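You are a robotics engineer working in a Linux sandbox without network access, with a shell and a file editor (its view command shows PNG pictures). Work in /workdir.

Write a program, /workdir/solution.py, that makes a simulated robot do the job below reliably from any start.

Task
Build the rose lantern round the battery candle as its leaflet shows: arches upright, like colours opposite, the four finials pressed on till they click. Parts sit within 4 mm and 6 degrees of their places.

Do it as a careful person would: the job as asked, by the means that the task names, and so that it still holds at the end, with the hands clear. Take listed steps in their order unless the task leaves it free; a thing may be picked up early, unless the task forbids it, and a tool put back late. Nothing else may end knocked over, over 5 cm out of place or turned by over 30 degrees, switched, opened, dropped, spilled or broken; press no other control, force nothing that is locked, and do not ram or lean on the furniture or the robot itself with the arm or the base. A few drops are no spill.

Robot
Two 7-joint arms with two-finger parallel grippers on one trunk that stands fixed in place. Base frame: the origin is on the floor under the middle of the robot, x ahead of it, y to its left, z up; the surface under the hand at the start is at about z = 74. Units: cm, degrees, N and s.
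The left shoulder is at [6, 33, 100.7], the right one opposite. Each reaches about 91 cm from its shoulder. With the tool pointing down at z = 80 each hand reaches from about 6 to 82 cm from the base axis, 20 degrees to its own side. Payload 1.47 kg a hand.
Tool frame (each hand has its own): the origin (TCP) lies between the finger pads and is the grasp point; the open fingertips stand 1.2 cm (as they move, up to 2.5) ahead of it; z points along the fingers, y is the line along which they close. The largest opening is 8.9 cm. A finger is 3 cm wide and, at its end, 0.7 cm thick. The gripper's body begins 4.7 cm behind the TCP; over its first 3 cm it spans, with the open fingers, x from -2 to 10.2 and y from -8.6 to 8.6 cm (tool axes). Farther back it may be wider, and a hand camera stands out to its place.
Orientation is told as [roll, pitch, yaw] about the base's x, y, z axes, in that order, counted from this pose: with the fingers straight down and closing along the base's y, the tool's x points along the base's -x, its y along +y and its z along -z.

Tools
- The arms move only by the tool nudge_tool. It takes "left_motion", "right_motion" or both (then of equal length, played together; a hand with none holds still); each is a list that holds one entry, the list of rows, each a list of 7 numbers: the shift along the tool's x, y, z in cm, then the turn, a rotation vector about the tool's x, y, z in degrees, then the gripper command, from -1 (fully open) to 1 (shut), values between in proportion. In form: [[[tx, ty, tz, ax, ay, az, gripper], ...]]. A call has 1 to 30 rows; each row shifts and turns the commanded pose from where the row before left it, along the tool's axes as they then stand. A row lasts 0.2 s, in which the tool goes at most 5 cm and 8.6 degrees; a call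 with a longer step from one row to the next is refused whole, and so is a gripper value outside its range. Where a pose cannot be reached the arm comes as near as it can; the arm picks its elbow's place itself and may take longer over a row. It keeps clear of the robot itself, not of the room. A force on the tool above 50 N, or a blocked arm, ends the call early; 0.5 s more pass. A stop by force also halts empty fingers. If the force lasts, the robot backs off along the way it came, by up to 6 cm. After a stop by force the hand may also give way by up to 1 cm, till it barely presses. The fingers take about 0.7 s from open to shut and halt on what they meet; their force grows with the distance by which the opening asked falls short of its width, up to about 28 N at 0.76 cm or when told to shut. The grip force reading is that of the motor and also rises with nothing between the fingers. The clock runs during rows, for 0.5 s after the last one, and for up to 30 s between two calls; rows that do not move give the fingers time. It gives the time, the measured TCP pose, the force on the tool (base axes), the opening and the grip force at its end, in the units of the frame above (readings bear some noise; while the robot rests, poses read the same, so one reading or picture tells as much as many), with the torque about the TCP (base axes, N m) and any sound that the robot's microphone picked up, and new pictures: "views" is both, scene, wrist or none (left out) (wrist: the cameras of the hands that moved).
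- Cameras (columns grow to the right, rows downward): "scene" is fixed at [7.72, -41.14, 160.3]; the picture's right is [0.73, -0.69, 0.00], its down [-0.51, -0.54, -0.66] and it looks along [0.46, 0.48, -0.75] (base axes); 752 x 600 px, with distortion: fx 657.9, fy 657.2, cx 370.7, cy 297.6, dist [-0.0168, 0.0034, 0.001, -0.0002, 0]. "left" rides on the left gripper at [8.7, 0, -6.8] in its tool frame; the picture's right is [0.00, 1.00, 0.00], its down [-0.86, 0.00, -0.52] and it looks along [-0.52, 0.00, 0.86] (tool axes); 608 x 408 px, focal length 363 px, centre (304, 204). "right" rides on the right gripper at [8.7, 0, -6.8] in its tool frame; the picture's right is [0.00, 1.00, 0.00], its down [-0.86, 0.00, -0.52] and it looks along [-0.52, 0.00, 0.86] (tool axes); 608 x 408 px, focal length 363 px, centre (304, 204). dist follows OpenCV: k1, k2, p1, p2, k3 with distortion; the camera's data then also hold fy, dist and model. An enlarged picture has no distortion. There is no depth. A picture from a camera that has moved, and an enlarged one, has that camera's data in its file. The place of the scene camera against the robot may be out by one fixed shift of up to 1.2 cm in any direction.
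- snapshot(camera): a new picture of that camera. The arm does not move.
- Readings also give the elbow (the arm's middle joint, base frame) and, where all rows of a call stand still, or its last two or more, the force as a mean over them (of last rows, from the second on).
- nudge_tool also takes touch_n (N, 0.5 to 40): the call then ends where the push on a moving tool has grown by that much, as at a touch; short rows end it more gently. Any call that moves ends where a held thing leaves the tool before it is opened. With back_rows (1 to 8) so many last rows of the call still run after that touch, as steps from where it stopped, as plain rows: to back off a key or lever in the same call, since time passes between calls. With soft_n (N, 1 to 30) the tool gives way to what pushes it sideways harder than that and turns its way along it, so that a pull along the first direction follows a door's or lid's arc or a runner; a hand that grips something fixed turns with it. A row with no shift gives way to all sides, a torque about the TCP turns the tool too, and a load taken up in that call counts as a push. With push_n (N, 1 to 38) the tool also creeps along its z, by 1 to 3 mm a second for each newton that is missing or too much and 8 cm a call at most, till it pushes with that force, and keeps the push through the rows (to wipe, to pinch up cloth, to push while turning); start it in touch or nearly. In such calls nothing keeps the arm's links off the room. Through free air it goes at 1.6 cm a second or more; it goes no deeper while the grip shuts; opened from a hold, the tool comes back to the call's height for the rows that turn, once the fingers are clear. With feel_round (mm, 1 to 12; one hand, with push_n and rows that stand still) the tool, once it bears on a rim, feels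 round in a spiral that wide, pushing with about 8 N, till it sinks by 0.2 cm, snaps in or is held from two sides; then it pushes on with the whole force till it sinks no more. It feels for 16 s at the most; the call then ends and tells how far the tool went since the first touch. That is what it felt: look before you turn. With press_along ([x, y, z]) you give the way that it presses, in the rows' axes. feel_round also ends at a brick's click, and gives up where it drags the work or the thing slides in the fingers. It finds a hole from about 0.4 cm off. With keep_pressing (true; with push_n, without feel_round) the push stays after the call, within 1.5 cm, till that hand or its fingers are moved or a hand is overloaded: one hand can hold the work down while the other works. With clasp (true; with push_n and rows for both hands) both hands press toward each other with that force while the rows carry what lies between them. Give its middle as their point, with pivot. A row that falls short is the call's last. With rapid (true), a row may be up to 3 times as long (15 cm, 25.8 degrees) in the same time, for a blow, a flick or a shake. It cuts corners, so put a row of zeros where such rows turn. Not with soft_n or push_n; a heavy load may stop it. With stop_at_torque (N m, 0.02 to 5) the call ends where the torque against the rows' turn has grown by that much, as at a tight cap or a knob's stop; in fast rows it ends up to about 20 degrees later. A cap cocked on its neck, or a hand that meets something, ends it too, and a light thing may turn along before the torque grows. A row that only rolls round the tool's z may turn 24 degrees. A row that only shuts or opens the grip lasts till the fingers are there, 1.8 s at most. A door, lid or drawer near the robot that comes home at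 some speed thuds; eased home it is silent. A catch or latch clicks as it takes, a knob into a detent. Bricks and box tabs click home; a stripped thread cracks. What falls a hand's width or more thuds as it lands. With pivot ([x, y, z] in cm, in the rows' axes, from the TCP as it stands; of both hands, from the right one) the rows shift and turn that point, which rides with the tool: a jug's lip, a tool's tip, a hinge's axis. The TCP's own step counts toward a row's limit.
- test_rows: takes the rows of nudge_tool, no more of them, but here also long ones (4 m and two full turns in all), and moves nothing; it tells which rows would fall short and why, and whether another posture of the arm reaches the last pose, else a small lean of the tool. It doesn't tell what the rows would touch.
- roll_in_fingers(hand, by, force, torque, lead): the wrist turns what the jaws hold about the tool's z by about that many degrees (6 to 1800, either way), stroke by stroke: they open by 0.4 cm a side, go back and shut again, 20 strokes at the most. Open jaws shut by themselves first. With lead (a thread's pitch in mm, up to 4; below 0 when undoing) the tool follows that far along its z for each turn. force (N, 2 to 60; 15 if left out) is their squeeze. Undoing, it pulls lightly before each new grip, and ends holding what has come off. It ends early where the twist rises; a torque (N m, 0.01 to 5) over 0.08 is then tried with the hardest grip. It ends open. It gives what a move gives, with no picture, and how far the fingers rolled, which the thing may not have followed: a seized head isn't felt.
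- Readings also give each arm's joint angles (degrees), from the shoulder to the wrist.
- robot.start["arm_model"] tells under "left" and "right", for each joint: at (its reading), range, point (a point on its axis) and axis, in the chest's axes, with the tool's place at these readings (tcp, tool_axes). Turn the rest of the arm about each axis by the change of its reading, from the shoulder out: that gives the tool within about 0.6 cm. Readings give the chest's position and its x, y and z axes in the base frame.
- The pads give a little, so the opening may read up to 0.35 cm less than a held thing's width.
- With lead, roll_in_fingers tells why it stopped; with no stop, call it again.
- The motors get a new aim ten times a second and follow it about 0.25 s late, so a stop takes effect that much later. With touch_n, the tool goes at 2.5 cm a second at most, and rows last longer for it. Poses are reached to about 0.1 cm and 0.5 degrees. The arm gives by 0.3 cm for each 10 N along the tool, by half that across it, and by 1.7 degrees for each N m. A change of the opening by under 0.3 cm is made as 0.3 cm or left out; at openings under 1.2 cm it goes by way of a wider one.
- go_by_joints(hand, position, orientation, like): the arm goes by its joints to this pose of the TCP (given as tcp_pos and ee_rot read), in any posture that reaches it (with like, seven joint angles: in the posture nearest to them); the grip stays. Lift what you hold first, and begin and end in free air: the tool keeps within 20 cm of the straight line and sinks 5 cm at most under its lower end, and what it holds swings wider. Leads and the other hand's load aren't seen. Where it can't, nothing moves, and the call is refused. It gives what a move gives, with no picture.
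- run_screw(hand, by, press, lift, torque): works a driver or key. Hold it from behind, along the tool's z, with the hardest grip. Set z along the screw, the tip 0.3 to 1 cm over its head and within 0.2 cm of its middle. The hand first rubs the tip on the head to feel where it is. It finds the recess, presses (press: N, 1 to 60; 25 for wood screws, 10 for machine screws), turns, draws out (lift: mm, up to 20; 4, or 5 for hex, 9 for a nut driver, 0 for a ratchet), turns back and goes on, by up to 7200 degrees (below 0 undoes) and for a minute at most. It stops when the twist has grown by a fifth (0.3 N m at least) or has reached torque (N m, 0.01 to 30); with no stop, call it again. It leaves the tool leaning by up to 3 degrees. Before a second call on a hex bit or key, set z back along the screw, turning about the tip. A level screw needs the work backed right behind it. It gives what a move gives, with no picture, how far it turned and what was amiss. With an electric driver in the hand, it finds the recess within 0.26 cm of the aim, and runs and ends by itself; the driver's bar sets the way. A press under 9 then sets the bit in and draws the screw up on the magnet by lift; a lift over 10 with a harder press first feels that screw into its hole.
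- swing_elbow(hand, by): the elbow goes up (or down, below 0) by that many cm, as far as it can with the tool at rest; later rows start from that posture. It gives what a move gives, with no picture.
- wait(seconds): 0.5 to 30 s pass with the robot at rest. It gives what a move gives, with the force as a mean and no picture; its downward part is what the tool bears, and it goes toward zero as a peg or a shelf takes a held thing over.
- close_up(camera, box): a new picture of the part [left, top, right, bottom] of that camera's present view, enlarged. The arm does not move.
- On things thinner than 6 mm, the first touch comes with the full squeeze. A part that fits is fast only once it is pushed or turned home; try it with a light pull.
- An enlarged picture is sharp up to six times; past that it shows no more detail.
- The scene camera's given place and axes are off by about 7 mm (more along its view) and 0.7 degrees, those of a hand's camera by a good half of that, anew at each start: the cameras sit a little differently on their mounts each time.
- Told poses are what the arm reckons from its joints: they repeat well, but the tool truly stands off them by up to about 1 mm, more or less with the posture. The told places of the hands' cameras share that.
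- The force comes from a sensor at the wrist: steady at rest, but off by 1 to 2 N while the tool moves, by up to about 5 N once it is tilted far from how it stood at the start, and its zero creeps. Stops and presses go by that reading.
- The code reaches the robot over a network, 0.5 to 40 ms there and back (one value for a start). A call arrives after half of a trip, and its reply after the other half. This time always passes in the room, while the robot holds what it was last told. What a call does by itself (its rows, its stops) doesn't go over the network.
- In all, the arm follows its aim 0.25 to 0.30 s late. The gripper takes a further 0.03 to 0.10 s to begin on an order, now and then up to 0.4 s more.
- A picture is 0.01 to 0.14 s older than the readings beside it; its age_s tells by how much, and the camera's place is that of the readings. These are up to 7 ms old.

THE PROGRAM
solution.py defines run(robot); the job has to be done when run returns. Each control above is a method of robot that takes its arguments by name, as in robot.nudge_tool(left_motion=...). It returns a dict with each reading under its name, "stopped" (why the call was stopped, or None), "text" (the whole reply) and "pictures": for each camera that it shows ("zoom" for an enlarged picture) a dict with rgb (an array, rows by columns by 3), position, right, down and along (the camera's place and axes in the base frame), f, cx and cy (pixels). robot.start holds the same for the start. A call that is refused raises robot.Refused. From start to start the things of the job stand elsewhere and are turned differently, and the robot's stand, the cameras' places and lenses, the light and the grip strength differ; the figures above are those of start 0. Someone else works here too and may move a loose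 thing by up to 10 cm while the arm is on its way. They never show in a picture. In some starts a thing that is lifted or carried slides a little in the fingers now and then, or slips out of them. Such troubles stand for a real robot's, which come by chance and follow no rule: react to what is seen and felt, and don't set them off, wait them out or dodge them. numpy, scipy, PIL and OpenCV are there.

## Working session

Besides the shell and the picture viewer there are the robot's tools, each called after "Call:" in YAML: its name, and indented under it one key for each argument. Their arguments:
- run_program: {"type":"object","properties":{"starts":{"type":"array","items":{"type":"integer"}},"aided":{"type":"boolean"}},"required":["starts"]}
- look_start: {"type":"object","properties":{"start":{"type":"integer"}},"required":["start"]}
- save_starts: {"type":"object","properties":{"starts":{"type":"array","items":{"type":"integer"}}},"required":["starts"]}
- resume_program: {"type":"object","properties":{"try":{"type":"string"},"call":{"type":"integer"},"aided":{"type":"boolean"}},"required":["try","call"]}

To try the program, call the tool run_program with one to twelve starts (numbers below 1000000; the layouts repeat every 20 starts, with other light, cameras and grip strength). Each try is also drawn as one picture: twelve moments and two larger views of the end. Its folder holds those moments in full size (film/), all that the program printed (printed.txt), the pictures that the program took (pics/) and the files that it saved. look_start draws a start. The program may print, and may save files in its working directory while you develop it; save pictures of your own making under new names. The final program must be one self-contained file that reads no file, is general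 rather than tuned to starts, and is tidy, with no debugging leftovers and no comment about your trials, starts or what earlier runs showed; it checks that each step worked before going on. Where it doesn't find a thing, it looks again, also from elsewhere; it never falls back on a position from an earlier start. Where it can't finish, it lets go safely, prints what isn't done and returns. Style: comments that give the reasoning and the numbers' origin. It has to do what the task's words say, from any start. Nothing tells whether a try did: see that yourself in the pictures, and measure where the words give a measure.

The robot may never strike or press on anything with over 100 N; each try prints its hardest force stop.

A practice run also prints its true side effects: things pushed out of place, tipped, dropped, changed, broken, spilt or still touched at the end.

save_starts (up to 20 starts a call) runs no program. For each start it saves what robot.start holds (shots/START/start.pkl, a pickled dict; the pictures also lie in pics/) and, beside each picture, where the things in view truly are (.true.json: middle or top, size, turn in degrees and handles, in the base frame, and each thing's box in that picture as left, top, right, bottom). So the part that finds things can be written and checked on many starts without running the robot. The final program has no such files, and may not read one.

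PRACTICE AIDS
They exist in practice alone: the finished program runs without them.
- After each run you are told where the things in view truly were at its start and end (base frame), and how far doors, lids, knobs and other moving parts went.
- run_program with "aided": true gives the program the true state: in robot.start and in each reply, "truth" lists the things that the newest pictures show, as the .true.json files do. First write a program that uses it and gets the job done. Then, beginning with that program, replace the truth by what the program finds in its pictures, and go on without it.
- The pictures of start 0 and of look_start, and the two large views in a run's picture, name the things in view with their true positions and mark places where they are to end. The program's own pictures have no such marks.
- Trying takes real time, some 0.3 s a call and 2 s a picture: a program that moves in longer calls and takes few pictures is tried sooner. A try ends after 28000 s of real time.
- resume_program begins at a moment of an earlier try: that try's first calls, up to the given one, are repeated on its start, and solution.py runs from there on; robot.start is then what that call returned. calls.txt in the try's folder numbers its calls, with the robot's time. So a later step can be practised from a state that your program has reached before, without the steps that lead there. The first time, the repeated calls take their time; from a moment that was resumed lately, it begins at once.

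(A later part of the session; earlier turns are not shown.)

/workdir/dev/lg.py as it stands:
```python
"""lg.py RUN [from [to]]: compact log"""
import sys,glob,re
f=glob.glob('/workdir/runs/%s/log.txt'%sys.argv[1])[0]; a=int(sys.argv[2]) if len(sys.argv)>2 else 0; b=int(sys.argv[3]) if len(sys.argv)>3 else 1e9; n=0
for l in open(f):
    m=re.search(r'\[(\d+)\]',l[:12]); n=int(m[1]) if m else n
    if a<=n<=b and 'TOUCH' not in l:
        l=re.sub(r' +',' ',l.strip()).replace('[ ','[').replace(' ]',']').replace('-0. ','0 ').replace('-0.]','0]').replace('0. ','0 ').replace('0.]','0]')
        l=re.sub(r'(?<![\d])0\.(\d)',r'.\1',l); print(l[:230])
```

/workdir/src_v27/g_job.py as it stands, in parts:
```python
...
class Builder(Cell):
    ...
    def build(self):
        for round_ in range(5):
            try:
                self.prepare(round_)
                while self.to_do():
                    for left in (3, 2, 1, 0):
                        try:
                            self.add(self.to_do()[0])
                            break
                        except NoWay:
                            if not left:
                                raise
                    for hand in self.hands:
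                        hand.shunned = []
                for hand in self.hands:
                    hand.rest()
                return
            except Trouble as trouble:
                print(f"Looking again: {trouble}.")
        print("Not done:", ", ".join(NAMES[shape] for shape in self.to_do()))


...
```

Call:
run_program:
  starts: [100,101,102,105,106,107,108,111,112,113,114,115]

```text
start 100: the program ran to its end; ended at 1091 s after 560 calls; force stops 0; side effects: none; picture: runs/037_start100/film.png
truly, at the start (base frame, cm): lantern plinth middle [50.5, -1.0, 75.2], turned -173.0 degrees; grooved post middle [50.0, 12.0, 81.3], turned -90.0 degrees; red window panel middle [50.2, 22.0, 79.5], turned -90.0 degrees; grooved post middle [55.0, 12.0, 81.3], turned -90.0 degrees; green window panel middle [55.2, 22.0, 79.5], turned -90.0 degrees; grooved post middle [60.0, 12.0, 81.3], turned -90.0 degrees; red window panel middle [60.2, 22.0, 79.5], turned -90.0 degrees; grooved post middle [65.0, 12.0, 81.3], turned -90.0 degrees; green window panel middle [65.2, 22.0, 79.5], turned -90.0 degrees; lantern crown middle [62.0, -21.8, 75.6], turned -90.0 degrees; battery candle middle [60.2, -33.3, 76.3], turned -43.0 degrees; finial middle [41.1, -23.7, 74.8], turned 119.0 degrees; finial middle [52.5, -22.8, 75.2], turned 160.0 degrees; finial middle [53.7, -31.9, 75.2], turned 35.0 degrees; finial middle [48.9, -30.6, 75.2], turned 65.0 degrees; lantern parts tray middle [58.0, -25.3, 74.6], turned -90.0 degrees
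truly, at the end (base frame, cm): lantern plinth middle [50.5, -1.0, 75.2], turned -173.0 degrees; grooved post middle [55.6, -4.9, 81.5], turned -83.0 degrees; red window panel middle [51.2, -5.5, 81.3], turned 7.0 degrees; grooved post middle [54.4, 4.0, 81.5], turned -83.0 degrees; green window panel middle [55.1, -0.4, 81.3], turned -83.0 degrees; grooved post middle [46.7, -6.0, 81.5], turned -172.0 degrees; red window panel middle [50.0, 3.5, 81.3], turned 7.0 degrees; grooved post middle [45.5, 2.9, 81.5], turned -83.0 degrees; green window panel middle [46.1, -1.5, 81.3], turned -83.0 degrees; lantern crown middle [50.6, -1.1, 86.8], turned -83.0 degrees; battery candle middle [50.6, -1.0, 77.8], turned 85.0 degrees; finial middle [45.5, 2.9, 88.5], turned 67.0 degrees; finial middle [54.4, 4.0, 88.5], turned 83.0 degrees; finial middle [55.6, -4.9, 88.5], turned -69.0 degrees; finial middle [46.7, -6.0, 88.5], turned -37.0 degrees; folded cream t-shirt middle [55.5, -50.4, 77.1], turned -89.0 degrees
[560] Done: the lantern is built.

start 101: the program ran to its end; ended at 1081 s after 571 calls; force stops 0; side effects: none; picture: runs/037_start101/film.png
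truly, at the start (base frame, cm): lantern plinth middle [56.1, -1.5, 75.2], turned 174.0 degrees; grooved post middle [50.0, 12.0, 81.3], turned -90.0 degrees; red window panel middle [50.2, 22.0, 79.5], turned -90.0 degrees; grooved post middle [55.0, 12.0, 81.3], turned -90.0 degrees; green window panel middle [55.2, 22.0, 79.5], turned -90.0 degrees; grooved post middle [60.0, 12.0, 81.3], turned -90.0 degrees; red window panel middle [60.2, 22.0, 79.5], turned -90.0 degrees; grooved post middle [65.0, 12.0, 81.3], turned -90.0 degrees; green window panel middle [65.2, 22.0, 79.5], turned -90.0 degrees; lantern crown middle [62.0, -21.8, 75.6], turned -90.0 degrees; battery candle middle [48.3, -34.0, 76.3], turned 150.0 degrees; finial middle [37.8, -17.3, 74.8], turned 144.0 degrees; finial middle [53.3, -22.8, 75.2], turned 69.0 degrees; finial middle [54.4, -31.0, 75.2], turned -90.0 degrees; finial middle [68.5, -34.0, 75.2], turned 157.0 degrees; panel rack middle [57.5, 18.0, 75.0], turned -90.0 degrees
truly, at the end (base frame, cm): lantern plinth middle [56.0, -1.4, 75.2], turned 174.0 degrees; grooved post middle [52.0, 3.5, 81.5], turned -96.0 degrees; red window panel middle [60.6, -1.9, 81.3], turned -96.0 degrees; grooved post middle [60.1, -6.4, 81.5], turned -96.0 degrees; green window panel middle [56.6, 3.0, 81.3], turned -6.0 degrees; grooved post middle [61.0, 2.6, 81.5], turned -96.0 degrees; red window panel middle [51.6, -1.0, 81.3], turned -96.0 degrees; grooved post middle [51.1, -5.4, 81.5], turned -96.0 degrees; green window panel middle [55.7, -5.9, 81.3], turned -6.0 degrees; lantern crown middle [56.1, -1.4, 86.8], turned -96.0 degrees; battery candle middle [56.1, -1.3, 77.8], turned 174.0 degrees; finial middle [51.1, -5.4, 88.5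], turned -67.0 degrees; finial middle [61.0, 2.6, 88.5], turned 69.0 degrees; finial middle [52.0, 3.5, 88.5], turned -54.0 degrees; finial middle [60.1, -6.4, 88.5], turned 100.0 degrees; folded cream t-shirt middle [55.5, -50.4, 77.1], turned -89.0 degrees
[571] Done: the lantern is built.

start 102: the program ran to its end; ended at 1140 s after 591 calls; force stops 0; side effects: none; picture: runs/037_start102/film.png
truly, at the start (base frame, cm): lantern plinth middle [51.2, -7.8, 75.2], turned -28.0 degrees; grooved post middle [50.0, 7.0, 81.3], turned -90.0 degrees; red window panel middle [50.2, 17.0, 79.5], turned -90.0 degrees; grooved post middle [55.0, 7.0, 81.3], turned -90.0 degrees; green window panel middle [55.2, 17.0, 79.5], turned -90.0 degrees; grooved post middle [60.0, 7.0, 81.3], turned -90.0 degrees; red window panel middle [60.2, 17.0, 79.5], turned -90.0 degrees; grooved post middle [65.0, 7.0, 81.3], turned -90.0 degrees; green window panel middle [65.2, 17.0, 79.5], turned -90.0 degrees; lantern crown middle [62.0, -26.8, 75.6], turned -90.0 degrees; battery candle middle [59.3, -38.7, 76.3], turned -112.0 degrees; finial middle [48.0, -21.9, 75.2], turned 21.0 degrees; finial middle [54.7, -40.2, 75.2], turned 65.0 degrees; finial middle [66.7, -39.2, 75.2], turned 104.0 degrees; finial middle [47.5, -32.1, 75.2], turned 6.0 degrees; lantern parts tray middle [58.0, -30.3, 74.6], turned -90.0 degrees
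truly, at the end (base frame, cm): lantern plinth middle [51.1, -7.8, 75.2], turned -28.0 degrees; grooved post middle [49.3, -1.7, 81.5], turned -118.0 degrees; red window panel middle [55.1, -9.9, 81.3], turned -118.0 degrees; grooved post middle [52.9, -13.9, 81.5], turned -119.0 degrees; green window panel middle [53.3, -3.8, 81.3], turned -28.0 degrees; grooved post middle [45.0, -9.6, 81.5], turned -28.0 degrees; red window panel middle [47.2, -5.6, 81.3], turned -119.0 degrees; grooved post middle [57.2, -6.0, 81.5], turned -118.0 degrees; green window panel middle [49.1, -11.7, 81.3], turned -28.0 degrees; lantern crown middle [51.1, -7.8, 86.8], turned -28.0 degrees; battery candle middle [51.2, -7.8, 77.8], turned -81.0 degrees; finial middle [49.3, -1.7, 88.5], turned -45.0 degrees; finial middle [45.0, -9.6, 88.5], turned -73.0 degrees; finial middle [52.9, -13.9, 88.5], turned -75.0 degrees; finial middle [57.2, -6.0, 88.5], turned 47.0 degrees; folded cream t-shirt middle [55.5, -55.4, 77.1], turned -89.0 degrees
[591] Done: the lantern is built.

start 105: the program ran to its end; ended at 987 s after 511 calls; force stops 0; side effects: none; picture: runs/037_start105/film.png
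truly, at the start (base frame, cm): lantern plinth middle [51.1, -2.8, 75.2], turned 4.0 degrees; grooved post middle [50.0, 12.0, 81.3], turned -90.0 degrees; red window panel middle [50.2, 22.0, 79.5], turned -90.0 degrees; grooved post middle [55.0, 12.0, 81.3], turned -90.0 degrees; green window panel middle [55.2, 22.0, 79.5], turned -90.0 degrees; grooved post middle [60.0, 12.0, 81.3], turned -90.0 degrees; red window panel middle [60.2, 22.0, 79.5], turned -90.0 degrees; grooved post middle [65.0, 12.0, 81.3], turned -90.0 degrees; green window panel middle [65.2, 22.0, 79.5], turned -90.0 degrees; lantern crown middle [62.0, -21.8, 75.6], turned -90.0 degrees; battery candle middle [56.5, -32.1, 76.3], turned -1.0 degrees; finial middle [38.7, -23.6, 74.8], turned -147.0 degrees; finial middle [50.5, -22.8, 75.6], turned -90.0 degrees; finial middle [69.0, -31.6, 75.2], turned 46.0 degrees; finial middle [47.5, -19.1, 75.2], turned 5.0 degrees; panel rack middle [57.5, 18.0, 75.0], turned -90.0 degrees
truly, at the end (base frame, cm): lantern plinth middle [51.1, -2.7, 75.2], turned 3.0 degrees; grooved post middle [55.9, -6.9, 81.5], turned -87.0 degrees; red window panel middle [50.9, 1.8, 81.3], turned 3.0 degrees; grooved post middle [55.4, 2.1, 81.5], turned -87.0 degrees; green window panel middle [55.7, -2.4, 81.3], turned -87.0 degrees; grooved post middle [46.9, -7.4, 81.5], turned -177.0 degrees; red window panel middle [51.4, -7.1, 81.3], turned 3.0 degrees; grooved post middle [46.4, 1.6, 81.5], turned -87.0 degrees; green window panel middle [46.7, -2.8, 81.3], turned -87.0 degrees; lantern crown middle [51.2, -2.7, 86.8], turned -87.0 degrees; battery candle middle [51.2, -2.6, 77.8], turned -28.0 degrees; finial middle [55.4, 2.0, 88.5], turned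 108.0 degrees; finial middle [47.0, -7.4, 88.5], turned -57.0 degrees; finial middle [55.9, -6.9, 88.5], turned -130.0 degrees; finial middle [46.4, 1.6, 88.5], turned 33.0 degrees; folded cream t-shirt middle [55.5, -50.4, 77.1], turned -89.0 degrees
[511] Done: the lantern is built.

start 106: the program ran to its end; ended at 990 s after 521 calls; force stops 0; side effects: none; picture: runs/037_start106/film.png
truly, at the start (base frame, cm): lantern plinth middle [64.5, 6.6, 75.2], turned 109.0 degrees; grooved post middle [50.0, 22.0, 81.3], turned -90.0 degrees; red window panel middle [50.2, 32.0, 79.5], turned -90.0 degrees; grooved post middle [55.0, 22.0, 81.3], turned -90.0 degrees; green window panel middle [55.2, 32.0, 79.5], turned -90.0 degrees; grooved post middle [60.0, 22.0, 81.3], turned -90.0 degrees; red window panel middle [60.2, 32.0, 79.5], turned -90.0 degrees; grooved post middle [65.0, 22.0, 81.3], turned -90.0 degrees; green window panel middle [65.2, 32.0, 79.5], turned -90.0 degrees; lantern crown middle [62.0, -11.8, 75.6], turned -90.0 degrees; battery candle middle [63.4, -24.2, 76.3], turned 159.0 degrees; finial middle [39.6, -8.7, 74.8], turned 4.0 degrees; finial middle [55.8, -24.8, 75.2], turned 84.0 degrees; finial middle [47.4, -8.7, 75.2], turned -28.0 degrees; finial middle [49.1, -21.4, 75.2], turned -1.0 degrees; panel rack middle [57.5, 28.0, 75.0], turned -90.0 degrees
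truly, at the end (base frame, cm): lantern plinth middle [64.5, 6.7, 75.2], turned 108.0 degrees; grooved post middle [70.2, 3.8, 81.5], turned -72.0 degrees; red window panel middle [66.0, 2.4, 81.3], turned 19.0 degrees; grooved post middle [58.8, 9.5, 81.5], turned -71.0 degrees; green window panel middle [68.8, 8.1, 81.3], turned -72.0 degrees; grooved post middle [61.6, 1.0, 81.5], turned -161.0 degrees; red window panel middle [63.1, 11.0, 81.3], turned 18.0 degrees; grooved post middle [67.4, 12.3, 81.5], turned -72.0 degrees; green window panel middle [60.3, 5.2, 81.3], turned -72.0 degrees; lantern crown middle [64.5, 6.7, 86.8], turned -71.0 degrees; battery candle middle [64.5, 6.7, 77.8], turned 117.0 degrees; finial middle [67.4, 12.3, 88.5], turned 108.0 degrees; finial middle [70.2, 3.8, 88.5], turned 155.0 degrees; finial middle [61.6, 1.0, 88.5], turned -25.0 degrees; finial middle [58.8, 9.5, 88.5], turned 94.0 degrees; folded cream t-shirt middle [55.5, -40.4, 77.1], turned -89.0 degrees
[521] Done: the lantern is built.

start 107: the program ran to its end; ended at 1067 s after 553 calls; force stops 0; side effects: none; picture: runs/037_start107/film.png
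truly, at the start (base frame, cm): lantern plinth middle [56.0, 1.6, 75.2], turned -35.0 degrees; grooved post middle [50.3, 17.9, 81.3], turned -95.0 degrees; red window panel middle [51.4, 27.9, 79.5], turned -95.0 degrees; grooved post middle [55.3, 17.5, 81.3], turned -95.0 degrees; green window panel middle [56.4, 27.4, 79.5], turned -95.0 degrees; grooved post middle [60.3, 17.0, 81.3], turned -95.0 degrees; red window panel middle [61.4, 27.0, 79.5], turned -95.0 degrees; grooved post middle [65.2, 16.6, 81.3], turned -95.0 degrees; green window panel middle [66.3, 26.5, 79.5], turned -95.0 degrees; lantern crown middle [62.0, -16.8, 75.6], turned -90.0 degrees; battery candle middle [51.6, -27.4, 76.3], turned -14.0 degrees; finial middle [39.6, -22.1, 74.8], turned -139.0 degrees; finial middle [50.8, -22.1, 75.2], turned -75.0 degrees; finial middle [56.6, -25.9, 75.2], turned 13.0 degrees; finial middle [68.7, -27.0, 75.2], turned 139.0 degrees; lantern parts tray middle [58.0, -20.3, 74.6], turned -90.0 degrees
truly, at the end (base frame, cm): lantern plinth middle [56.0, 1.7, 75.2], turned -35.0 degrees; grooved post middle [62.3, 2.8, 81.5], turned -124.0 degrees; red window panel middle [59.7, -0.9, 81.3], turned 55.0 degrees; grooved post middle [57.1, -4.6, 81.5], turned -125.0 degrees; green window panel middle [58.6, 5.3, 81.3], turned -35.0 degrees; grooved post middle [54.9, 7.9, 81.5], turned -124.0 degrees; red window panel middle [52.4, 4.2, 81.3], turned 55.0 degrees; grooved post middle [49.7, 0.5, 81.5], turned -125.0 degrees; green window panel middle [53.5, -2.0, 81.3], turned -35.0 degrees; lantern crown middle [56.0, 1.6, 86.8], turned -35.0 degrees; battery candle middle [56.1, 1.7, 77.8], turned -49.0 degrees; finial middle [49.7, 0.5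, 88.5], turned 101.0 degrees; finial middle [62.3, 2.8, 88.5], turned 71.0 degrees; finial middle [54.9, 7.9, 88.5], turned 73.0 degrees; finial middle [57.1, -4.6, 88.5], turned 101.0 degrees; folded cream t-shirt middle [55.5, -45.4, 77.1], turned -89.0 degrees
[553] Done: the lantern is built.

start 108: the program ran to its end; ended at 1111 s after 576 calls; force stops 0; side effects: none; picture: runs/037_start108/film.png
truly, at the start (base frame, cm): lantern plinth middle [60.7, 3.1, 75.2], turned 3.0 degrees; grooved post middle [55.0, 17.0, 81.3], turned -90.0 degrees; red window panel middle [55.2, 27.0, 79.5], turned -90.0 degrees; grooved post middle [60.0, 17.0, 81.3], turned -90.0 degrees; green window panel middle [60.2, 27.0, 79.5], turned -90.0 degrees; grooved post middle [65.0, 17.0, 81.3], turned -90.0 degrees; red window panel middle [65.2, 27.0, 79.5], turned -90.0 degrees; grooved post middle [70.0, 17.0, 81.3], turned -90.0 degrees; green window panel middle [70.2, 27.0, 79.5], turned -90.0 degrees; lantern crown middle [66.2, -15.6, 75.6], turned -91.0 degrees; battery candle middle [61.7, -25.8, 76.3], turned 26.0 degrees; finial middle [38.5, -13.9, 74.8], turned 177.0 degrees; finial middle [52.1, -24.3, 75.2], turned 94.0 degrees; finial middle [71.7, -24.2, 75.2], turned 133.0 degrees; finial middle [68.5, -27.2, 75.2], turned 120.0 degrees; lantern parts tray middle [62.1, -19.0, 74.6], turned -91.0 degrees
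truly, at the end (base frame, cm): lantern plinth middle [60.7, 3.1, 75.2], turned 2.0 degrees; grooved post middle [56.0, 7.4, 81.5], turned -87.0 degrees; red window panel middle [65.3, 3.3, 81.3], turned -88.0 degrees; grooved post middle [65.4, -1.2, 81.5], turned -88.0 degrees; green window panel middle [60.9, -1.4, 81.3], turned 2.0 degrees; grooved post middle [65.0, 7.8, 81.5], turned -88.0 degrees; red window panel middle [56.2, 2.9, 81.3], turned -88.0 degrees; grooved post middle [56.4, -1.5, 81.5], turned -88.0 degrees; green window panel middle [60.6, 7.6, 81.3], turned 2.0 degrees; lantern crown middle [60.7, 3.2, 86.8], turned -87.0 degrees; battery candle middle [60.8, 3.1, 77.8], turned -1.0 degrees; finial middle [56.4, -1.5, 88.5], turned 16.0 degrees; finial middle [56.0, 7.4, 88.5], turned -11.0 degrees; finial middle [65.4, -1.2, 88.5], turned 12.0 degrees; finial middle [65.0, 7.8, 88.5], turned -44.0 degrees; folded cream t-shirt middle [60.5, -45.4, 77.1], turned -89.0 degrees
[576] Done: the lantern is built.

start 111: the program ran to its end; ended at 1003 s after 527 calls; force stops 0; side effects: none; picture: runs/037_start111/film.png
truly, at the start (base frame, cm): lantern plinth middle [55.8, 4.7, 75.2], turned -176.0 degrees; grooved post middle [54.1, 23.2, 81.3], turned -101.0 degrees; red window panel middle [56.2, 33.0, 79.5], turned -101.0 degrees; grooved post middle [59.0, 22.2, 81.3], turned -101.0 degrees; green window panel middle [61.1, 32.0, 79.5], turned -101.0 degrees; grooved post middle [63.9, 21.2, 81.3], turned -101.0 degrees; red window panel middle [66.0, 31.0, 79.5], turned -101.0 degrees; grooved post middle [68.8, 20.2, 81.3], turned -101.0 degrees; green window panel middle [70.9, 30.0, 79.5], turned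 -101.0 degrees; lantern crown middle [67.0, -11.8, 75.6], turned -90.0 degrees; battery candle middle [55.6, -18.2, 76.3], turned -89.0 degrees; finial middle [41.8, -14.6, 74.8], turned 151.0 degrees; finial middle [53.0, -12.8, 75.2], turned 101.0 degrees; finial middle [73.1, -21.4, 75.2], turned 140.0 degrees; finial middle [58.0, -12.7, 75.2], turned 94.0 degrees; lantern parts tray middle [63.0, -15.3, 74.6], turned -90.0 degrees
truly, at the end (base frame, cm): lantern plinth middle [55.8, 4.7, 75.2], turned -176.0 degrees; grooved post middle [60.6, 0.6, 81.5], turned -85.0 degrees; red window panel middle [55.5, 9.2, 81.3], turned -176.0 degrees; grooved post middle [60.0, 9.5, 81.5], turned -85.0 degrees; green window panel middle [60.3, 5.0, 81.3], turned 94.0 degrees; grooved post middle [51.0, 8.9, 81.5], turned -86.0 degrees; red window panel middle [56.2, 0.2, 81.3], turned -176.0 degrees; grooved post middle [51.6, -0.1, 81.5], turned -86.0 degrees; green window panel middle [51.3, 4.4, 81.3], turned 94.0 degrees; lantern crown middle [55.8, 4.7, 86.8], turned -86.0 degrees; battery candle middle [55.9, 4.8, 77.8], turned -115.0 degrees; finial middle [51.0, 8.9, 88.5], turned -26.0 degrees; finial middle [60.0, 9.5, 88.5], turned 79.0 degrees; finial middle [51.6, -0.1, 88.5], turned 79.0 degrees; finial middle [60.6, 0.6, 88.5], turned 80.0 degrees; folded cream t-shirt middle [60.5, -40.4, 77.1], turned -89.0 degrees
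[527] Done: the lantern is built.

start 112: the program ran to its end; ended at 1060 s after 541 calls; force stops 0; side effects: none; picture: runs/037_start112/film.png
truly, at the start (base frame, cm): lantern plinth middle [62.1, 1.6, 75.2], turned 102.0 degrees; grooved post middle [55.0, 17.0, 81.3], turned -90.0 degrees; red window panel middle [55.2, 27.0, 79.5], turned -90.0 degrees; grooved post middle [60.0, 17.0, 81.3], turned -90.0 degrees; green window panel middle [60.2, 27.0, 79.5], turned -90.0 degrees; grooved post middle [65.0, 17.0, 81.3], turned -90.0 degrees; red window panel middle [65.2, 27.0, 79.5], turned -90.0 degrees; grooved post middle [70.0, 17.0, 81.3], turned -90.0 degrees; green window panel middle [70.2, 27.0, 79.5], turned -90.0 degrees; lantern crown middle [67.0, -16.8, 75.6], turned -90.0 degrees; battery candle middle [71.3, -28.7, 76.3], turned 59.0 degrees; finial middle [52.7, -10.8, 75.2], turned -64.0 degrees; finial middle [60.3, -25.5, 75.2], turned 166.0 degrees; finial middle [56.5, -16.1, 75.2], turned -23.0 degrees; finial middle [83.1, -22.1, 74.8], turned 78.0 degrees; lantern parts tray middle [63.0, -20.3, 74.6], turned -90.0 degrees
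truly, at the end (base frame, cm): lantern plinth middle [62.2, 1.5, 75.2], turned 102.0 degrees; grooved post middle [58.8, -3.9, 81.5], turned -167.0 degrees; red window panel middle [63.2, -2.9, 81.3], turned 12.0 degrees; grooved post middle [67.5, -1.9, 81.5], turned -78.0 degrees; green window panel middle [66.6, 2.5, 81.3], turned -77.0 degrees; grooved post middle [65.6, 6.9, 81.5], turned -77.0 degrees; red window panel middle [61.3, 5.9, 81.3], turned 12.0 degrees; grooved post middle [56.8, 4.9, 81.5], turned -78.0 degrees; green window panel middle [57.8, 0.6, 81.3], turned -78.0 degrees; lantern crown middle [62.2, 1.5, 86.8], turned -77.0 degrees; battery candle middle [62.3, 1.5, 77.8], turned 12.0 degrees; finial middle [58.7, -3.9, 88.5], turned 59.0 degrees; finial middle [56.8, 4.9, 88.5], turned 88.0 degrees; finial middle [65.6, 6.9, 88.5], turned -1.0 degrees; finial middle [67.5, -1.9, 88.5], turned -93.0 degrees; folded cream t-shirt middle [60.5, -45.4, 77.1], turned -89.0 degrees
[541] Done: the lantern is built.

start 113: the program ran to its end; ended at 1229 s after 629 calls; force stops 0; side effects: none; picture: runs/037_start113/film.png
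truly, at the start (base frame, cm): lantern plinth middle [55.0, -2.0, 75.2], turned -175.0 degrees; grooved post middle [50.0, 12.0, 81.3], turned -90.0 degrees; red window panel middle [50.2, 22.0, 79.5], turned -90.0 degrees; grooved post middle [55.0, 12.0, 81.3], turned -90.0 degrees; green window panel middle [55.2, 22.0, 79.5], turned -90.0 degrees; grooved post middle [60.0, 12.0, 81.3], turned -90.0 degrees; red window panel middle [60.2, 22.0, 79.5], turned -90.0 degrees; grooved post middle [65.0, 12.0, 81.3], turned -90.0 degrees; green window panel middle [65.2, 22.0, 79.5], turned -90.0 degrees; lantern crown middle [62.0, -21.8, 75.6], turned -90.0 degrees; battery candle middle [65.7, -34.2, 76.3], turned -167.0 degrees; finial middle [52.9, -16.4, 75.2], turned 68.0 degrees; finial middle [57.5, -29.9, 75.2], turned 62.0 degrees; finial middle [49.3, -34.0, 75.2], turned 98.0 degrees; finial middle [47.4, -30.0, 75.2], turned -49.0 degrees; lantern parts tray middle [58.0, -25.3, 74.6], turned -90.0 degrees
truly, at the end (base frame, cm): lantern plinth middle [55.0, -2.1, 75.2], turned -175.0 degrees; grooved post middle [50.9, -7.0, 81.5], turned -175.0 degrees; red window panel middle [55.4, -6.6, 81.3], turned 5.0 degrees; grooved post middle [50.1, 2.0, 81.5], turned -85.0 degrees; green window panel middle [50.5, -2.6, 81.3], turned -85.0 degrees; grooved post middle [59.0, 2.8, 81.5], turned -85.0 degrees; red window panel middle [54.6, 2.4, 81.3], turned 5.0 degrees; grooved post middle [59.8, -6.2, 81.5], turned -175.0 degrees; green window panel middle [59.5, -1.7, 81.3], turned -85.0 degrees; lantern crown middle [55.0, -2.1, 86.8], turned -85.0 degrees; battery candle middle [55.0, -2.1, 77.8], turned -42.0 degrees; finial middle [59.0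, 2.7, 88.5], turned -100.0 degrees; finial middle [50.1, 2.0, 88.5], turned 112.0 degrees; finial middle [50.9, -7.0, 88.5], turned -70.0 degrees; finial middle [59.8, -6.2, 88.5], turned -100.0 degrees; folded cream t-shirt middle [55.5, -50.4, 77.1], turned -89.0 degrees
[629] Done: the lantern is built.

start 114: the program ran to its end; ended at 1054 s after 552 calls; force stops 0; side effects: none; picture: runs/037_start114/film.png
truly, at the start (base frame, cm): lantern plinth middle [64.8, 2.0, 75.2], turned -52.0 degrees; grooved post middle [55.0, 17.0, 81.3], turned -90.0 degrees; red window panel middle [55.2, 27.0, 79.5], turned -90.0 degrees; grooved post middle [60.0, 17.0, 81.3], turned -90.0 degrees; green window panel middle [60.2, 27.0, 79.5], turned -90.0 degrees; grooved post middle [65.0, 17.0, 81.3], turned -90.0 degrees; red window panel middle [65.2, 27.0, 79.5], turned -90.0 degrees; grooved post middle [70.0, 17.0, 81.3], turned -90.0 degrees; green window panel middle [70.2, 27.0, 79.5], turned -90.0 degrees; lantern crown middle [67.0, -16.8, 75.6], turned -90.0 degrees; battery candle middle [56.1, -29.2, 76.3], turned -14.0 degrees; finial middle [46.7, -6.0, 74.8], turned -151.0 degrees; finial middle [56.0, -20.9, 75.2], turned 171.0 degrees; finial middle [72.5, -29.3, 75.2], turned 141.0 degrees; finial middle [72.8, -25.8, 75.2], turned 85.0 degrees; lantern parts tray middle [63.0, -20.3, 74.6], turned -90.0 degrees
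truly, at the end (base frame, cm): lantern plinth middle [64.7, 2.0, 75.2], turned -51.0 degrees; grooved post middle [58.4, 2.6, 81.5], turned -141.0 degrees; red window panel middle [62.0, 5.5, 81.3], turned 39.0 degrees; grooved post middle [64.0, -4.4, 81.5], turned -141.0 degrees; green window panel middle [61.3, -0.8, 81.3], turned -51.0 degrees; grooved post middle [71.1, 1.3, 81.5], turned -141.0 degrees; red window panel middle [67.6, -1.5, 81.3], turned 39.0 degrees; grooved post middle [65.4, 8.3, 81.5], turned -141.0 degrees; green window panel middle [68.3, 4.8, 81.3], turned -51.0 degrees; lantern crown middle [64.7, 1.9, 86.8], turned -51.0 degrees; battery candle middle [64.8, 2.0, 77.8], turned -63.0 degrees; finial middle [65.4, 8.3, 88.5], turned -1.0 degrees; finial middle [64.0, -4.4, 88.5], turned 53.0 degrees; finial middle [58.4, 2.6, 88.5], turned -68.0 degrees; finial middle [71.1, 1.3, 88.5], turned -36.0 degrees; folded cream t-shirt middle [60.5, -45.4, 77.1], turned -89.0 degrees
[552] Done: the lantern is built.

start 115: the program ran to its end; ended at 963 s after 491 calls; force stops 0; side effects: none; picture: runs/037_start115/film.png
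truly, at the start (base frame, cm): lantern plinth middle [62.4, -1.2, 75.2], turned -90.0 degrees; grooved post middle [55.0, 12.0, 81.3], turned -90.0 degrees; red window panel middle [55.2, 22.0, 79.5], turned -90.0 degrees; grooved post middle [60.0, 12.0, 81.3], turned -90.0 degrees; green window panel middle [60.2, 22.0, 79.5], turned -90.0 degrees; grooved post middle [65.0, 12.0, 81.3], turned -90.0 degrees; red window panel middle [65.2, 22.0, 79.5], turned -90.0 degrees; grooved post middle [70.0, 12.0, 81.3], turned -90.0 degrees; green window panel middle [70.2, 22.0, 79.5], turned -90.0 degrees; lantern crown middle [67.0, -21.8, 75.6], turned -90.0 degrees; battery candle middle [67.0, -32.5, 76.3], turned -90.0 degrees; finial middle [46.5, -11.5, 74.8], turned 102.0 degrees; finial middle [55.5, -22.8, 75.6], turned -90.0 degrees; finial middle [56.4, -30.8, 75.2], turned -172.0 degrees; finial middle [59.3, -34.5, 75.2], turned 13.0 degrees; lantern parts tray middle [63.0, -25.3, 74.6], turned -90.0 degrees
truly, at the end (base frame, cm): lantern plinth middle [62.4, -1.1, 75.2], turned -91.0 degrees; grooved post middle [66.8, -5.7, 81.5], turned -90.0 degrees; red window panel middle [62.4, -5.6, 81.3], turned -1.0 degrees; grooved post middle [57.9, 3.4, 81.5], turned -91.0 degrees; green window panel middle [57.9, -1.0, 81.3], turned -91.0 degrees; grooved post middle [66.9, 3.3, 81.5], turned -90.0 degrees; red window panel middle [62.5, 3.4, 81.3], turned -1.0 degrees; grooved post middle [57.8, -5.6, 81.5], turned -90.0 degrees; green window panel middle [66.9, -1.2, 81.3], turned -91.0 degrees; lantern crown middle [62.4, -1.1, 86.8], turned -91.0 degrees; battery candle middle [62.4, -1.1, 77.8], turned -121.0 degrees; finial middle [57.9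, 3.4, 88.5], turned 82.0 degrees; finial middle [57.8, -5.6, 88.5], turned -60.0 degrees; finial middle [66.9, 3.3, 88.5], turned 104.0 degrees; finial middle [66.8, -5.7, 88.5], turned 75.0 degrees; folded cream t-shirt middle [60.5, -50.4, 77.1], turned -89.0 degrees
[491] Done: the lantern is built.
```

```bash
cd /workdir; for d in runs/037_*; do echo "$d snaps=$(grep -c "'snap'" $d/log.txt) $(grep -h "Looking again\|Trying another\|PUSH\|DRAG\|PRESSTOP\|thud" $d/log.txt | sed 's/Looking again: //; s/  */ /g' | cut -c1-70 | tr '\n' ';') refused=$(grep -c REFUSED $d/log.txt)"; done
```

```text
runs/037_start100 snaps=4  [79] nudge_tool stopped in row 6 (left hand): the held thing left the;the post slipped out of the fingers.;the crown slipped out of the fingers.; refused=0
runs/037_start101 snaps=4 the fingers didn't get the finial.; refused=4
runs/037_start102 snaps=4  [420] PUSH finial?(54.7,-40.2,75.2|L89 h-26) [0. 3. 0.];the finial isn't where it was seen.; refused=0
runs/037_start105 snaps=4  [435] PUSH finial?(69.1,-31.6,75.2|L89 h-43) [-3. 0. 0.]; refused=0
runs/037_start106 snaps=4  [331] PUSH finial?(47.3,-8.6,75.2|L90 h-114) [2.9 0.8 0. ]; refused=0
runs/037_start107 snaps=4  refused=0
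runs/037_start108 snaps=4 the finial isn't where it was seen.; refused=6
runs/037_start111 snaps=4  refused=0
runs/037_start112 snaps=4 the crown slipped out of the fingers.; [299] PUSH finial?(52.9,-10.6,75.3|L90 h-65) [ 2.6 -1.5 0. ]; refused=1
runs/037_start113 snaps=4 the post slipped out of the fingers.;Trying another way: the left hand has no free way.;the left hand has no free way.; [354] PUSH finial?(47.3,-30.0,75.2|L89 h-138) [2.9 0.8 0. ]; refused=22
runs/037_start114 snaps=4  [413] PUSH finial?(72.5,-29.4,75.2|L90 h-129) [-2.6 1.5 0. ]; refused=2
runs/037_start115 snaps=4  refused=2
```

View /workdir/runs/037_start112/film.png

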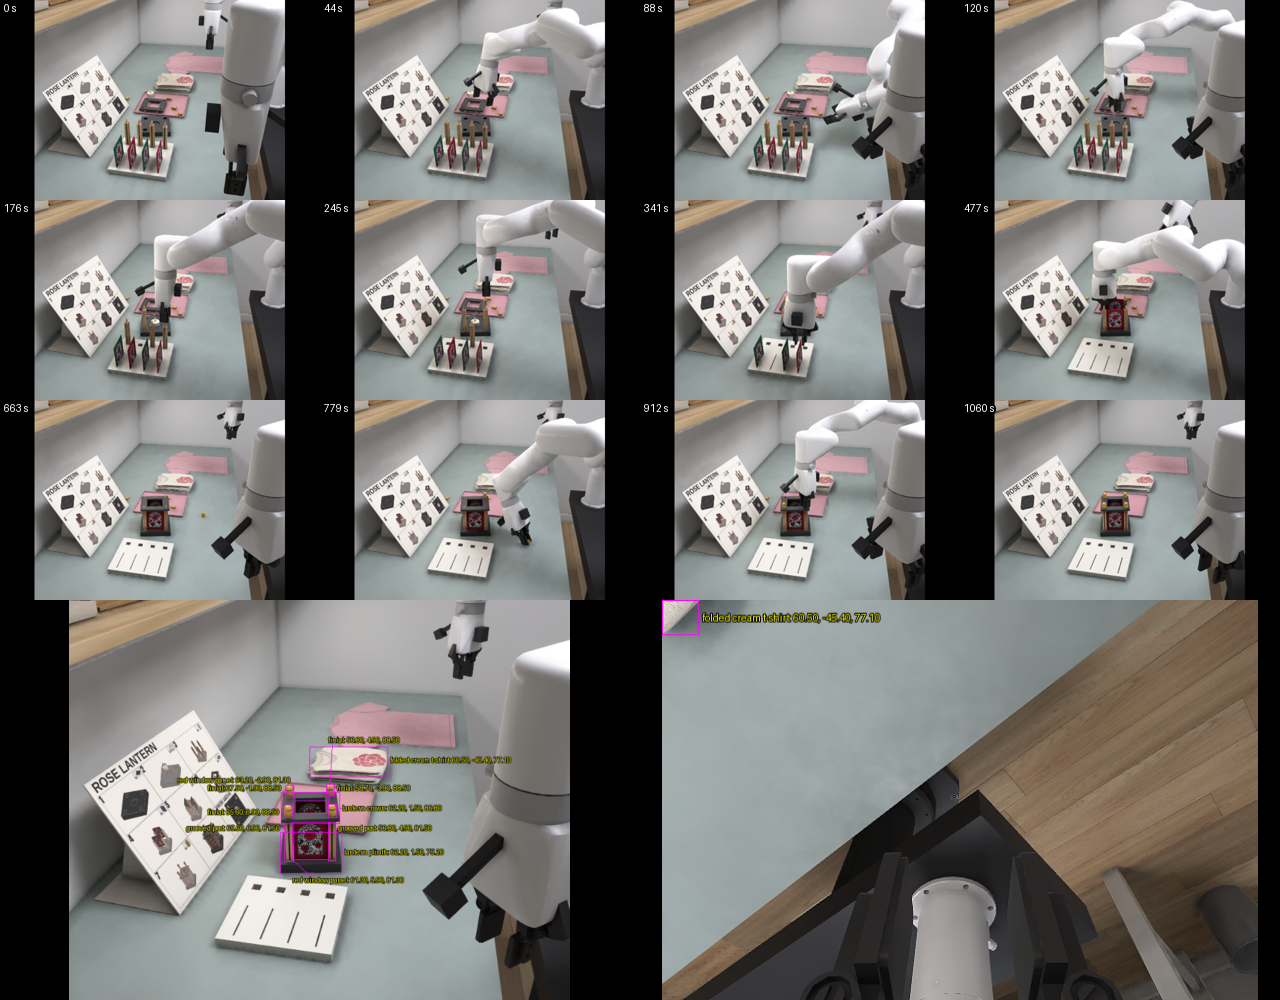

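```bash
cd /workdir && for k in 101 102 108; do n=$(grep -m1 "trouble in" runs/037_start$k/log.txt | grep -o "\[[0-9]*\]" | head -1 | tr -d '[]'); grep "trouble in" runs/037_start$k/log.txt; done; python dev/lg.py 037_start113 70 200 | grep -v REFUSED | cut -c1-220
```

```text
   [337] trouble in pick: the fingers didn't get the finial
   [502] trouble in pick: the finial isn't where it was seen
   [278] trouble in pick: the finial isn't where it was seen
[75] fit post 95 [-.06 -.07 -.01] [0 0 .2]
[76] at [.01 -.06 -.05] rot [0 .1 -.1] F [-.1 .4 -.1] w 3.15
[77] at [.01 -.06 -.08] rot [0 .1 -.1] F [0 .3 -.1] w 1.61
[80] fit plinth 95/23 [.07 .08 .03] [0 -.1 -.7] | post 84 [0 .01 -.01] [0 0 0]
[80] fit plinth 95/23 [.07 .08 .03] [0 -.1 -.7] | post 85 [-.08 .01 -.13] [0 .9 0]
[83] fit plinth 96/34 [0 .02 -.02] [0 -.1 .1] | post 88 [-.02 0 -.06] [.2 .5 0]
[86] fit plinth 97/40 [-.02 -.02 -.02] [0 -.1 0] | post 93 [.02 .01 -.01] [0 -.2 0]
[88] at [-.05 .02 1.49] rot [0 -.4 .2] F [-.3 .5 -.3] w 1.61
[90] at [.08 -.07 .07] rot [-.2 .1 -.3] F [-.3 .4 .5] w 1.61
[93] fit plinth 92/30 [0 -.06 -.02] [0 -.1 -.5] | post 94 [-.04 .09 -.02] [-.1 0 -.5]
mounted post [0 -.01 -.03] lean .1
== [93] t=181.0 add post
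pick left post(65.0,12.0,81.2|0) tool yaw -179 tilt 0 S0
[97] fit post 97 [-.07 -.01 0] [0 0 -1.1]
[98] at [.03 .01 -.1] rot [.2 -.1 .1] F [-.2 .2 0] w 3.18
[99] at [0 -.01 -.09] rot [.1 .1 .1] F [-.2 .3 .1] w 1.61
[104] fit plinth 97/40/0 [.02 -.03 .04] [0 0 0] | post 86 [-.01 -.05 -.01] [.1 -.3 -.1]
[106] fit plinth 97/32/0 [.03 .03 0] [0 .1 0] | post 83 [0 -.01 0] [-.1 0 0]
[106] fit plinth 97/32/0 [.03 .03 0] [0 .1 0] | post 89 [.02 -.01 .05] [0 -.3 0]
[109] fit plinth 91/54/93 [0 -.03 0] [0 0 .1] | post 93 [-.06 0 -.09] [-.1 .9 -.1]
[112] fit plinth 91/54/94 [0 -.01 0] [-.1 0 0] | post 89 [.03 -.01 -.01] [0 0 -.1]
[115] at [-.04 -.03 .11] rot [-.2 0 .2] F [-.3 .5 .6] w 1.61
[118] fit plinth 96/49/72 [-.01 .03 0] [-.1 .1 -.1] | post 96 [-.02 .02 -.01] [.1 .1 0]
mounted post [-.04 0 -.01] lean .2
== [118] t=225.8 add post
pick left post(55.0,12.0,81.3|0) tool yaw -179 tilt 0 S0
[123] fit post 96 [-.05 -.05 0] [0 0 -.9]
[124] at [.01 .02 -.06] rot [0 -.1 .3] F [-.2 .6 .1] w 3.18
[125] at [.01 .01 -.07] rot [0 -.1 .3] F [-.5 .6 -.1] w 1.61
[129] fit plinth 92/85/66/0 [-.01 -.02 0] [-.1 0 .1] | post 91 [-.02 0 0] [-.2 -.1 0]
[131] fit plinth 96/77/71/0 [0 -.02 0] [0 0 -.1] | post 93 [-.01 -.01 .01] [-.2 .1 0]
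[134] at [-.01 -.02 0] rot [.1 .2 0] F [-.4 .6 .4] w 1.61
[137] fit plinth 96/66/0/0 [-.01 .04 0] [-.1 0 0] | post 97 [.02 -.04 -.01] [0 .1 .1]
mounted post [.01 -.01 -.01] lean .2
== [137] t=261.8 add post
pick left post(49.9,11.9,81.2|0) tool yaw -180 tilt 0 S0
[140] fit post 96 [-.13 -.11 0] [0 0 -.1]
[141] at [.03 .01 -.05] rot [-.2 .2 -.1] F [-.2 .6 -.2] w 3.18
[142] at [.02 .02 -.07] rot [-.2 .2 -.1] F [-.4 .6 -.2] w 1.61
[145] go_by_joints stopped (left hand): the held thing left the tool; the commanded pose is now the measured one
[145] trouble in travel: the post slipped out of the fingers
Looking again: the post slipped out of the fingers.
[166] stray post post?(35.9,-5.8,74.6|L90 h-178) 85+60 60+40 64+37 63+32
[166] found plinth(54.9,-2.2,75.2|5) red(60.2,22.0,79.5|89) red(50.2,22.0,79.6|89) green(55.2,21.9,79.2|89) green(65.2,21.9,79.5|89) crown(62.0,-21.9,75.6|0) finial?(52.8,-16.5,75.7|0) finial?(57.6,-30.2,75.7|0) finial?(
== [166] t=309.4 add post
[174] stray post post?(36.0,-5.5,74.8|L89 h-178) 92+76 69+66 69+65 73+54
[174] examined post(36.0,-5.5,74.8|L89 h-178)
pick left post(36.0,-5.5,74.8|L89 h-178) tool yaw -178 tilt 44 R2
[178] fit post 93 [.02 0 -.01] [0 -.1 -.1]
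[179] at [.04 -.06 .04] rot [.1 0 .2] F [-.6 .6 -.1] w 3.15
[180] at [.03 -.05 .03] rot [-.3 -.2 .2] F [-.4 .5 -.1] w 1.61
[187] trouble in travel: the left hand has no free way
noway left [32.1 -5.6 83.6] -> [48.6 -7.3 89.8] yaw 5 tilt -44 [74. 9. -4. 137. -73. 44. 131.] [61. 17. -9. 118. -65. 38. -71.]
[192] trouble in travel: the left hand has no free way
noway left [32.1 -5.6 83.6] -> [48.6 -7.3 87.8] yaw 5 tilt -44 [74. 9. -4. 137. -73. 44. 131.] [62. 19. -11. 118. -67. 37. -68.]
[192] trouble in mount: the left hand has no free way
Trying another way: the left hand has no free way.
== [192] t=369.2 add post
[197] trouble in travel: the left hand has no free way
noway left [32.1 -5.6 83.6] -> [48.6 -7.3 89.8] yaw 5 tilt -44 [74. 9. -4. 137. -73. 44. 131.] [61. 17. -9. 118. -65. 38. -71.]
```

```bash
cd /workdir && python dev/lg.py 037_start113 201 275 | grep -v "REFUSED\|fit \|at \[" | cut -c1-200; cat runs/037*/log.txt | grep REFUSED | sed 's/.*REFUSED//' | sort | uniq -c; python dev/lg.py 037_start101 325 345 | cut -c1-200; grep -h -A1 REFUSED runs/037*/log.txt | grep -v "REFUSED\|^--" | cut -c1-160 | sed 's/  */ /g'
```

```text
[202] trouble in travel: the left hand has no free way
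noway left [32.1 -5.6 83.6] -> [48.6 -7.3 87.8] yaw 5 tilt -44 [74. 9. -4. 137. -73. 44. 131.] [62. 19. -11. 118. -67. 37. -68.]
[202] trouble in mount: the left hand has no free way
Looking again: the left hand has no free way.
[213] found plinth(54.8,-2.2,75.2|5) red(60.2,22.0,79.5|89) red(50.2,22.0,79.6|89) green(55.2,21.9,79.2|89) green(65.2,21.9,79.5|89) crown(62.0,-21.9,75.6|0) finial?(52.8,-16.5,75.7|0) finial?(57.6,-3
== [213] t=416.8 add post
mounted post [.04 0 0] lean .3
== [228] t=456.7 add red panel
pick left red(60.2,22.0,79.5|89) tool yaw 89 tilt 0 S0
mounted red panel [0 .01 .04] lean .2
== [254] t=508.8 add red panel
pick left red(50.2,22.0,79.6|89) tool yaw 89 tilt 0 S0
     37  go_by_joints it found no way there; nothing moved
[325] fit plinth 40/83/0/14/77/56/86/86/26/0/84 [.02 -.04 .18] [-.3 -.2 .1] | finial 86 [-.02 0 .07] [0 -.1 0]
mounted finial [0 -.01 -.01] lean .1
== [325] t=616.8 add finial
[329] fit finial 91 [.02 -.01 -.01] [0 0 -.5]
[329] examined finial(53.0,-22.8,75.2|L90 h69)
pick right finial(53.0,-22.8,75.2|L90 h69) tool yaw -110 tilt 0 C27
[333] fit finial 74 [-.07 .08 -.01] [0 0 -.8]
[334] at [-.02 0 -.04] rot [-.1 .1 .1] F [-.6 .5 .6] w 2.57
[335] at [-.02 0 -.05] rot [-.1 .1 .1] F [-.7 .4 .5] w .0
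[337] trouble in pick: the fingers didn't get the finial
Looking again: the fingers didn't get the finial.
 [395] nudge_tool stopped in row 12 (right hand): TOUCH 
 [537] nudge_tool stopped in row 13 (right hand): TOUCH 
 [338] nudge_tool stopped in row 14 (right hand): TOUCH 
 [404] nudge_tool stopped in row 12 (left hand): TOUCH 
 [473] nudge_tool stopped in row 13 (left hand): TOUCH 
 [541] nudge_tool stopped in row 12 (right hand): TOUCH 
 [391] nudge_tool stopped in row 13 (left hand): TOUCH 
 [187] trouble in travel: the left hand has no free way
 [192] trouble in travel: the left hand has no free way
 [197] trouble in travel: the left hand has no free way
 [202] trouble in travel: the left hand has no free way
 [532] nudge_tool stopped in row 14 (left hand): TOUCH 
 [377] nudge_tool stopped in row 13 (right hand): TOUCH 
 [452] nudge_tool stopped in row 12 (right hand): TOUCH 
 [298] nudge_tool stopped in row 13 (right hand): TOUCH 
```

```bash
cd /workdir && python dev/lg.py 037_start101 346 380 | grep -v "fit \|at \[" | cut -c1-200; python dev/rep.py 037_start101 329 333; cat runs/03[4-7]*/log.txt | grep "pick .*finial" | awk '{print $NF}' | sort | uniq -c | sort -k1nr | tr '\n' ' '; echo; grep -h -B5 "trouble in pick: the fingers didn't" runs/03[0-7]*/log.txt | grep "pick left\|pick right" 
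```

```text
[358] found plinth(56.0,-1.4,75.2|83) finial?(54.0,-31.1,75.7|0) finial?(68.6,-33.9,75.7|0) finial?(47.9,-27.6,75.7|0)
== [358] t=667.8 add finial
[360] examined finial(48.0,-27.4,75.2|L90 h67)
pick right finial(48.0,-27.4,75.2|L90 h67) tool yaw -202 tilt 0 C11
[379] examined finial(38.8,.4,74.8|L89 h150)
pick right finial(38.8,.4,74.8|L89 h150) tool yaw -209 tilt 59 R0
[329] finial 91 [ 0.02 -0.01 -0.01] [ 0.   0.  -0.5]
[333] finial 74 [-0.07  0.08 -0.01] [ 0.  -0.  -0.8]
    117 R0      58 S0      55 S1      22 C0      22 C20       7 C11       5 C21       5 C22       4 C12       4 C25       3 C26       3 C27       3 C9       2 C10       2 C2       2 C31       2 C40       2 C8       1 C1       1 C14       1 C5       1 C6 
   pick left red(52.9,21.8,80.4|L30 h0) tool yaw 89 tilt 0 S1
   pick left red(52.1,21.6,80.4|L28 h0) tool yaw 89 tilt 0 S1
   pick left red(51.6,21.2,80.6|L25 h0) tool yaw 89 tilt 0 S0
   pick left red(50.6,20.5,80.6|L25 h0) tool yaw 89 tilt 0 S1
   pick left red(50.1,20.5,80.7|L22 h0) tool yaw 89 tilt 0 S0
   pick left red(49.2,20.7,80.7|L20 h0) tool yaw 89 tilt 0 S0
   pick left red(48.4,20.8,80.8|L18 h0) tool yaw 89 tilt 0 S0
   pick left red(47.6,20.9,80.8|L18 h0) tool yaw 89 tilt 0 S0
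   pick left red(46.5,21.0,80.7|L20 h0) tool yaw 89 tilt 0 S0
   pick right finial(56.0,-19.8,75.2|L89 h-143) tool yaw -143 tilt 59 R0
   pick right finial(56.2,-19.5,75.2|L89 h-142) tool yaw -142 tilt 59 R0
   pick right finial(72.9,-42.6,75.2|L90 h15) tool yaw -164 tilt 0 C20
   pick right finial(43.0,-15.7,74.9|L89 h-80) tool yaw -80 tilt 59 R0
   pick right finial(53.0,-22.8,75.2|L90 h69) tool yaw -110 tilt 0 C27
```

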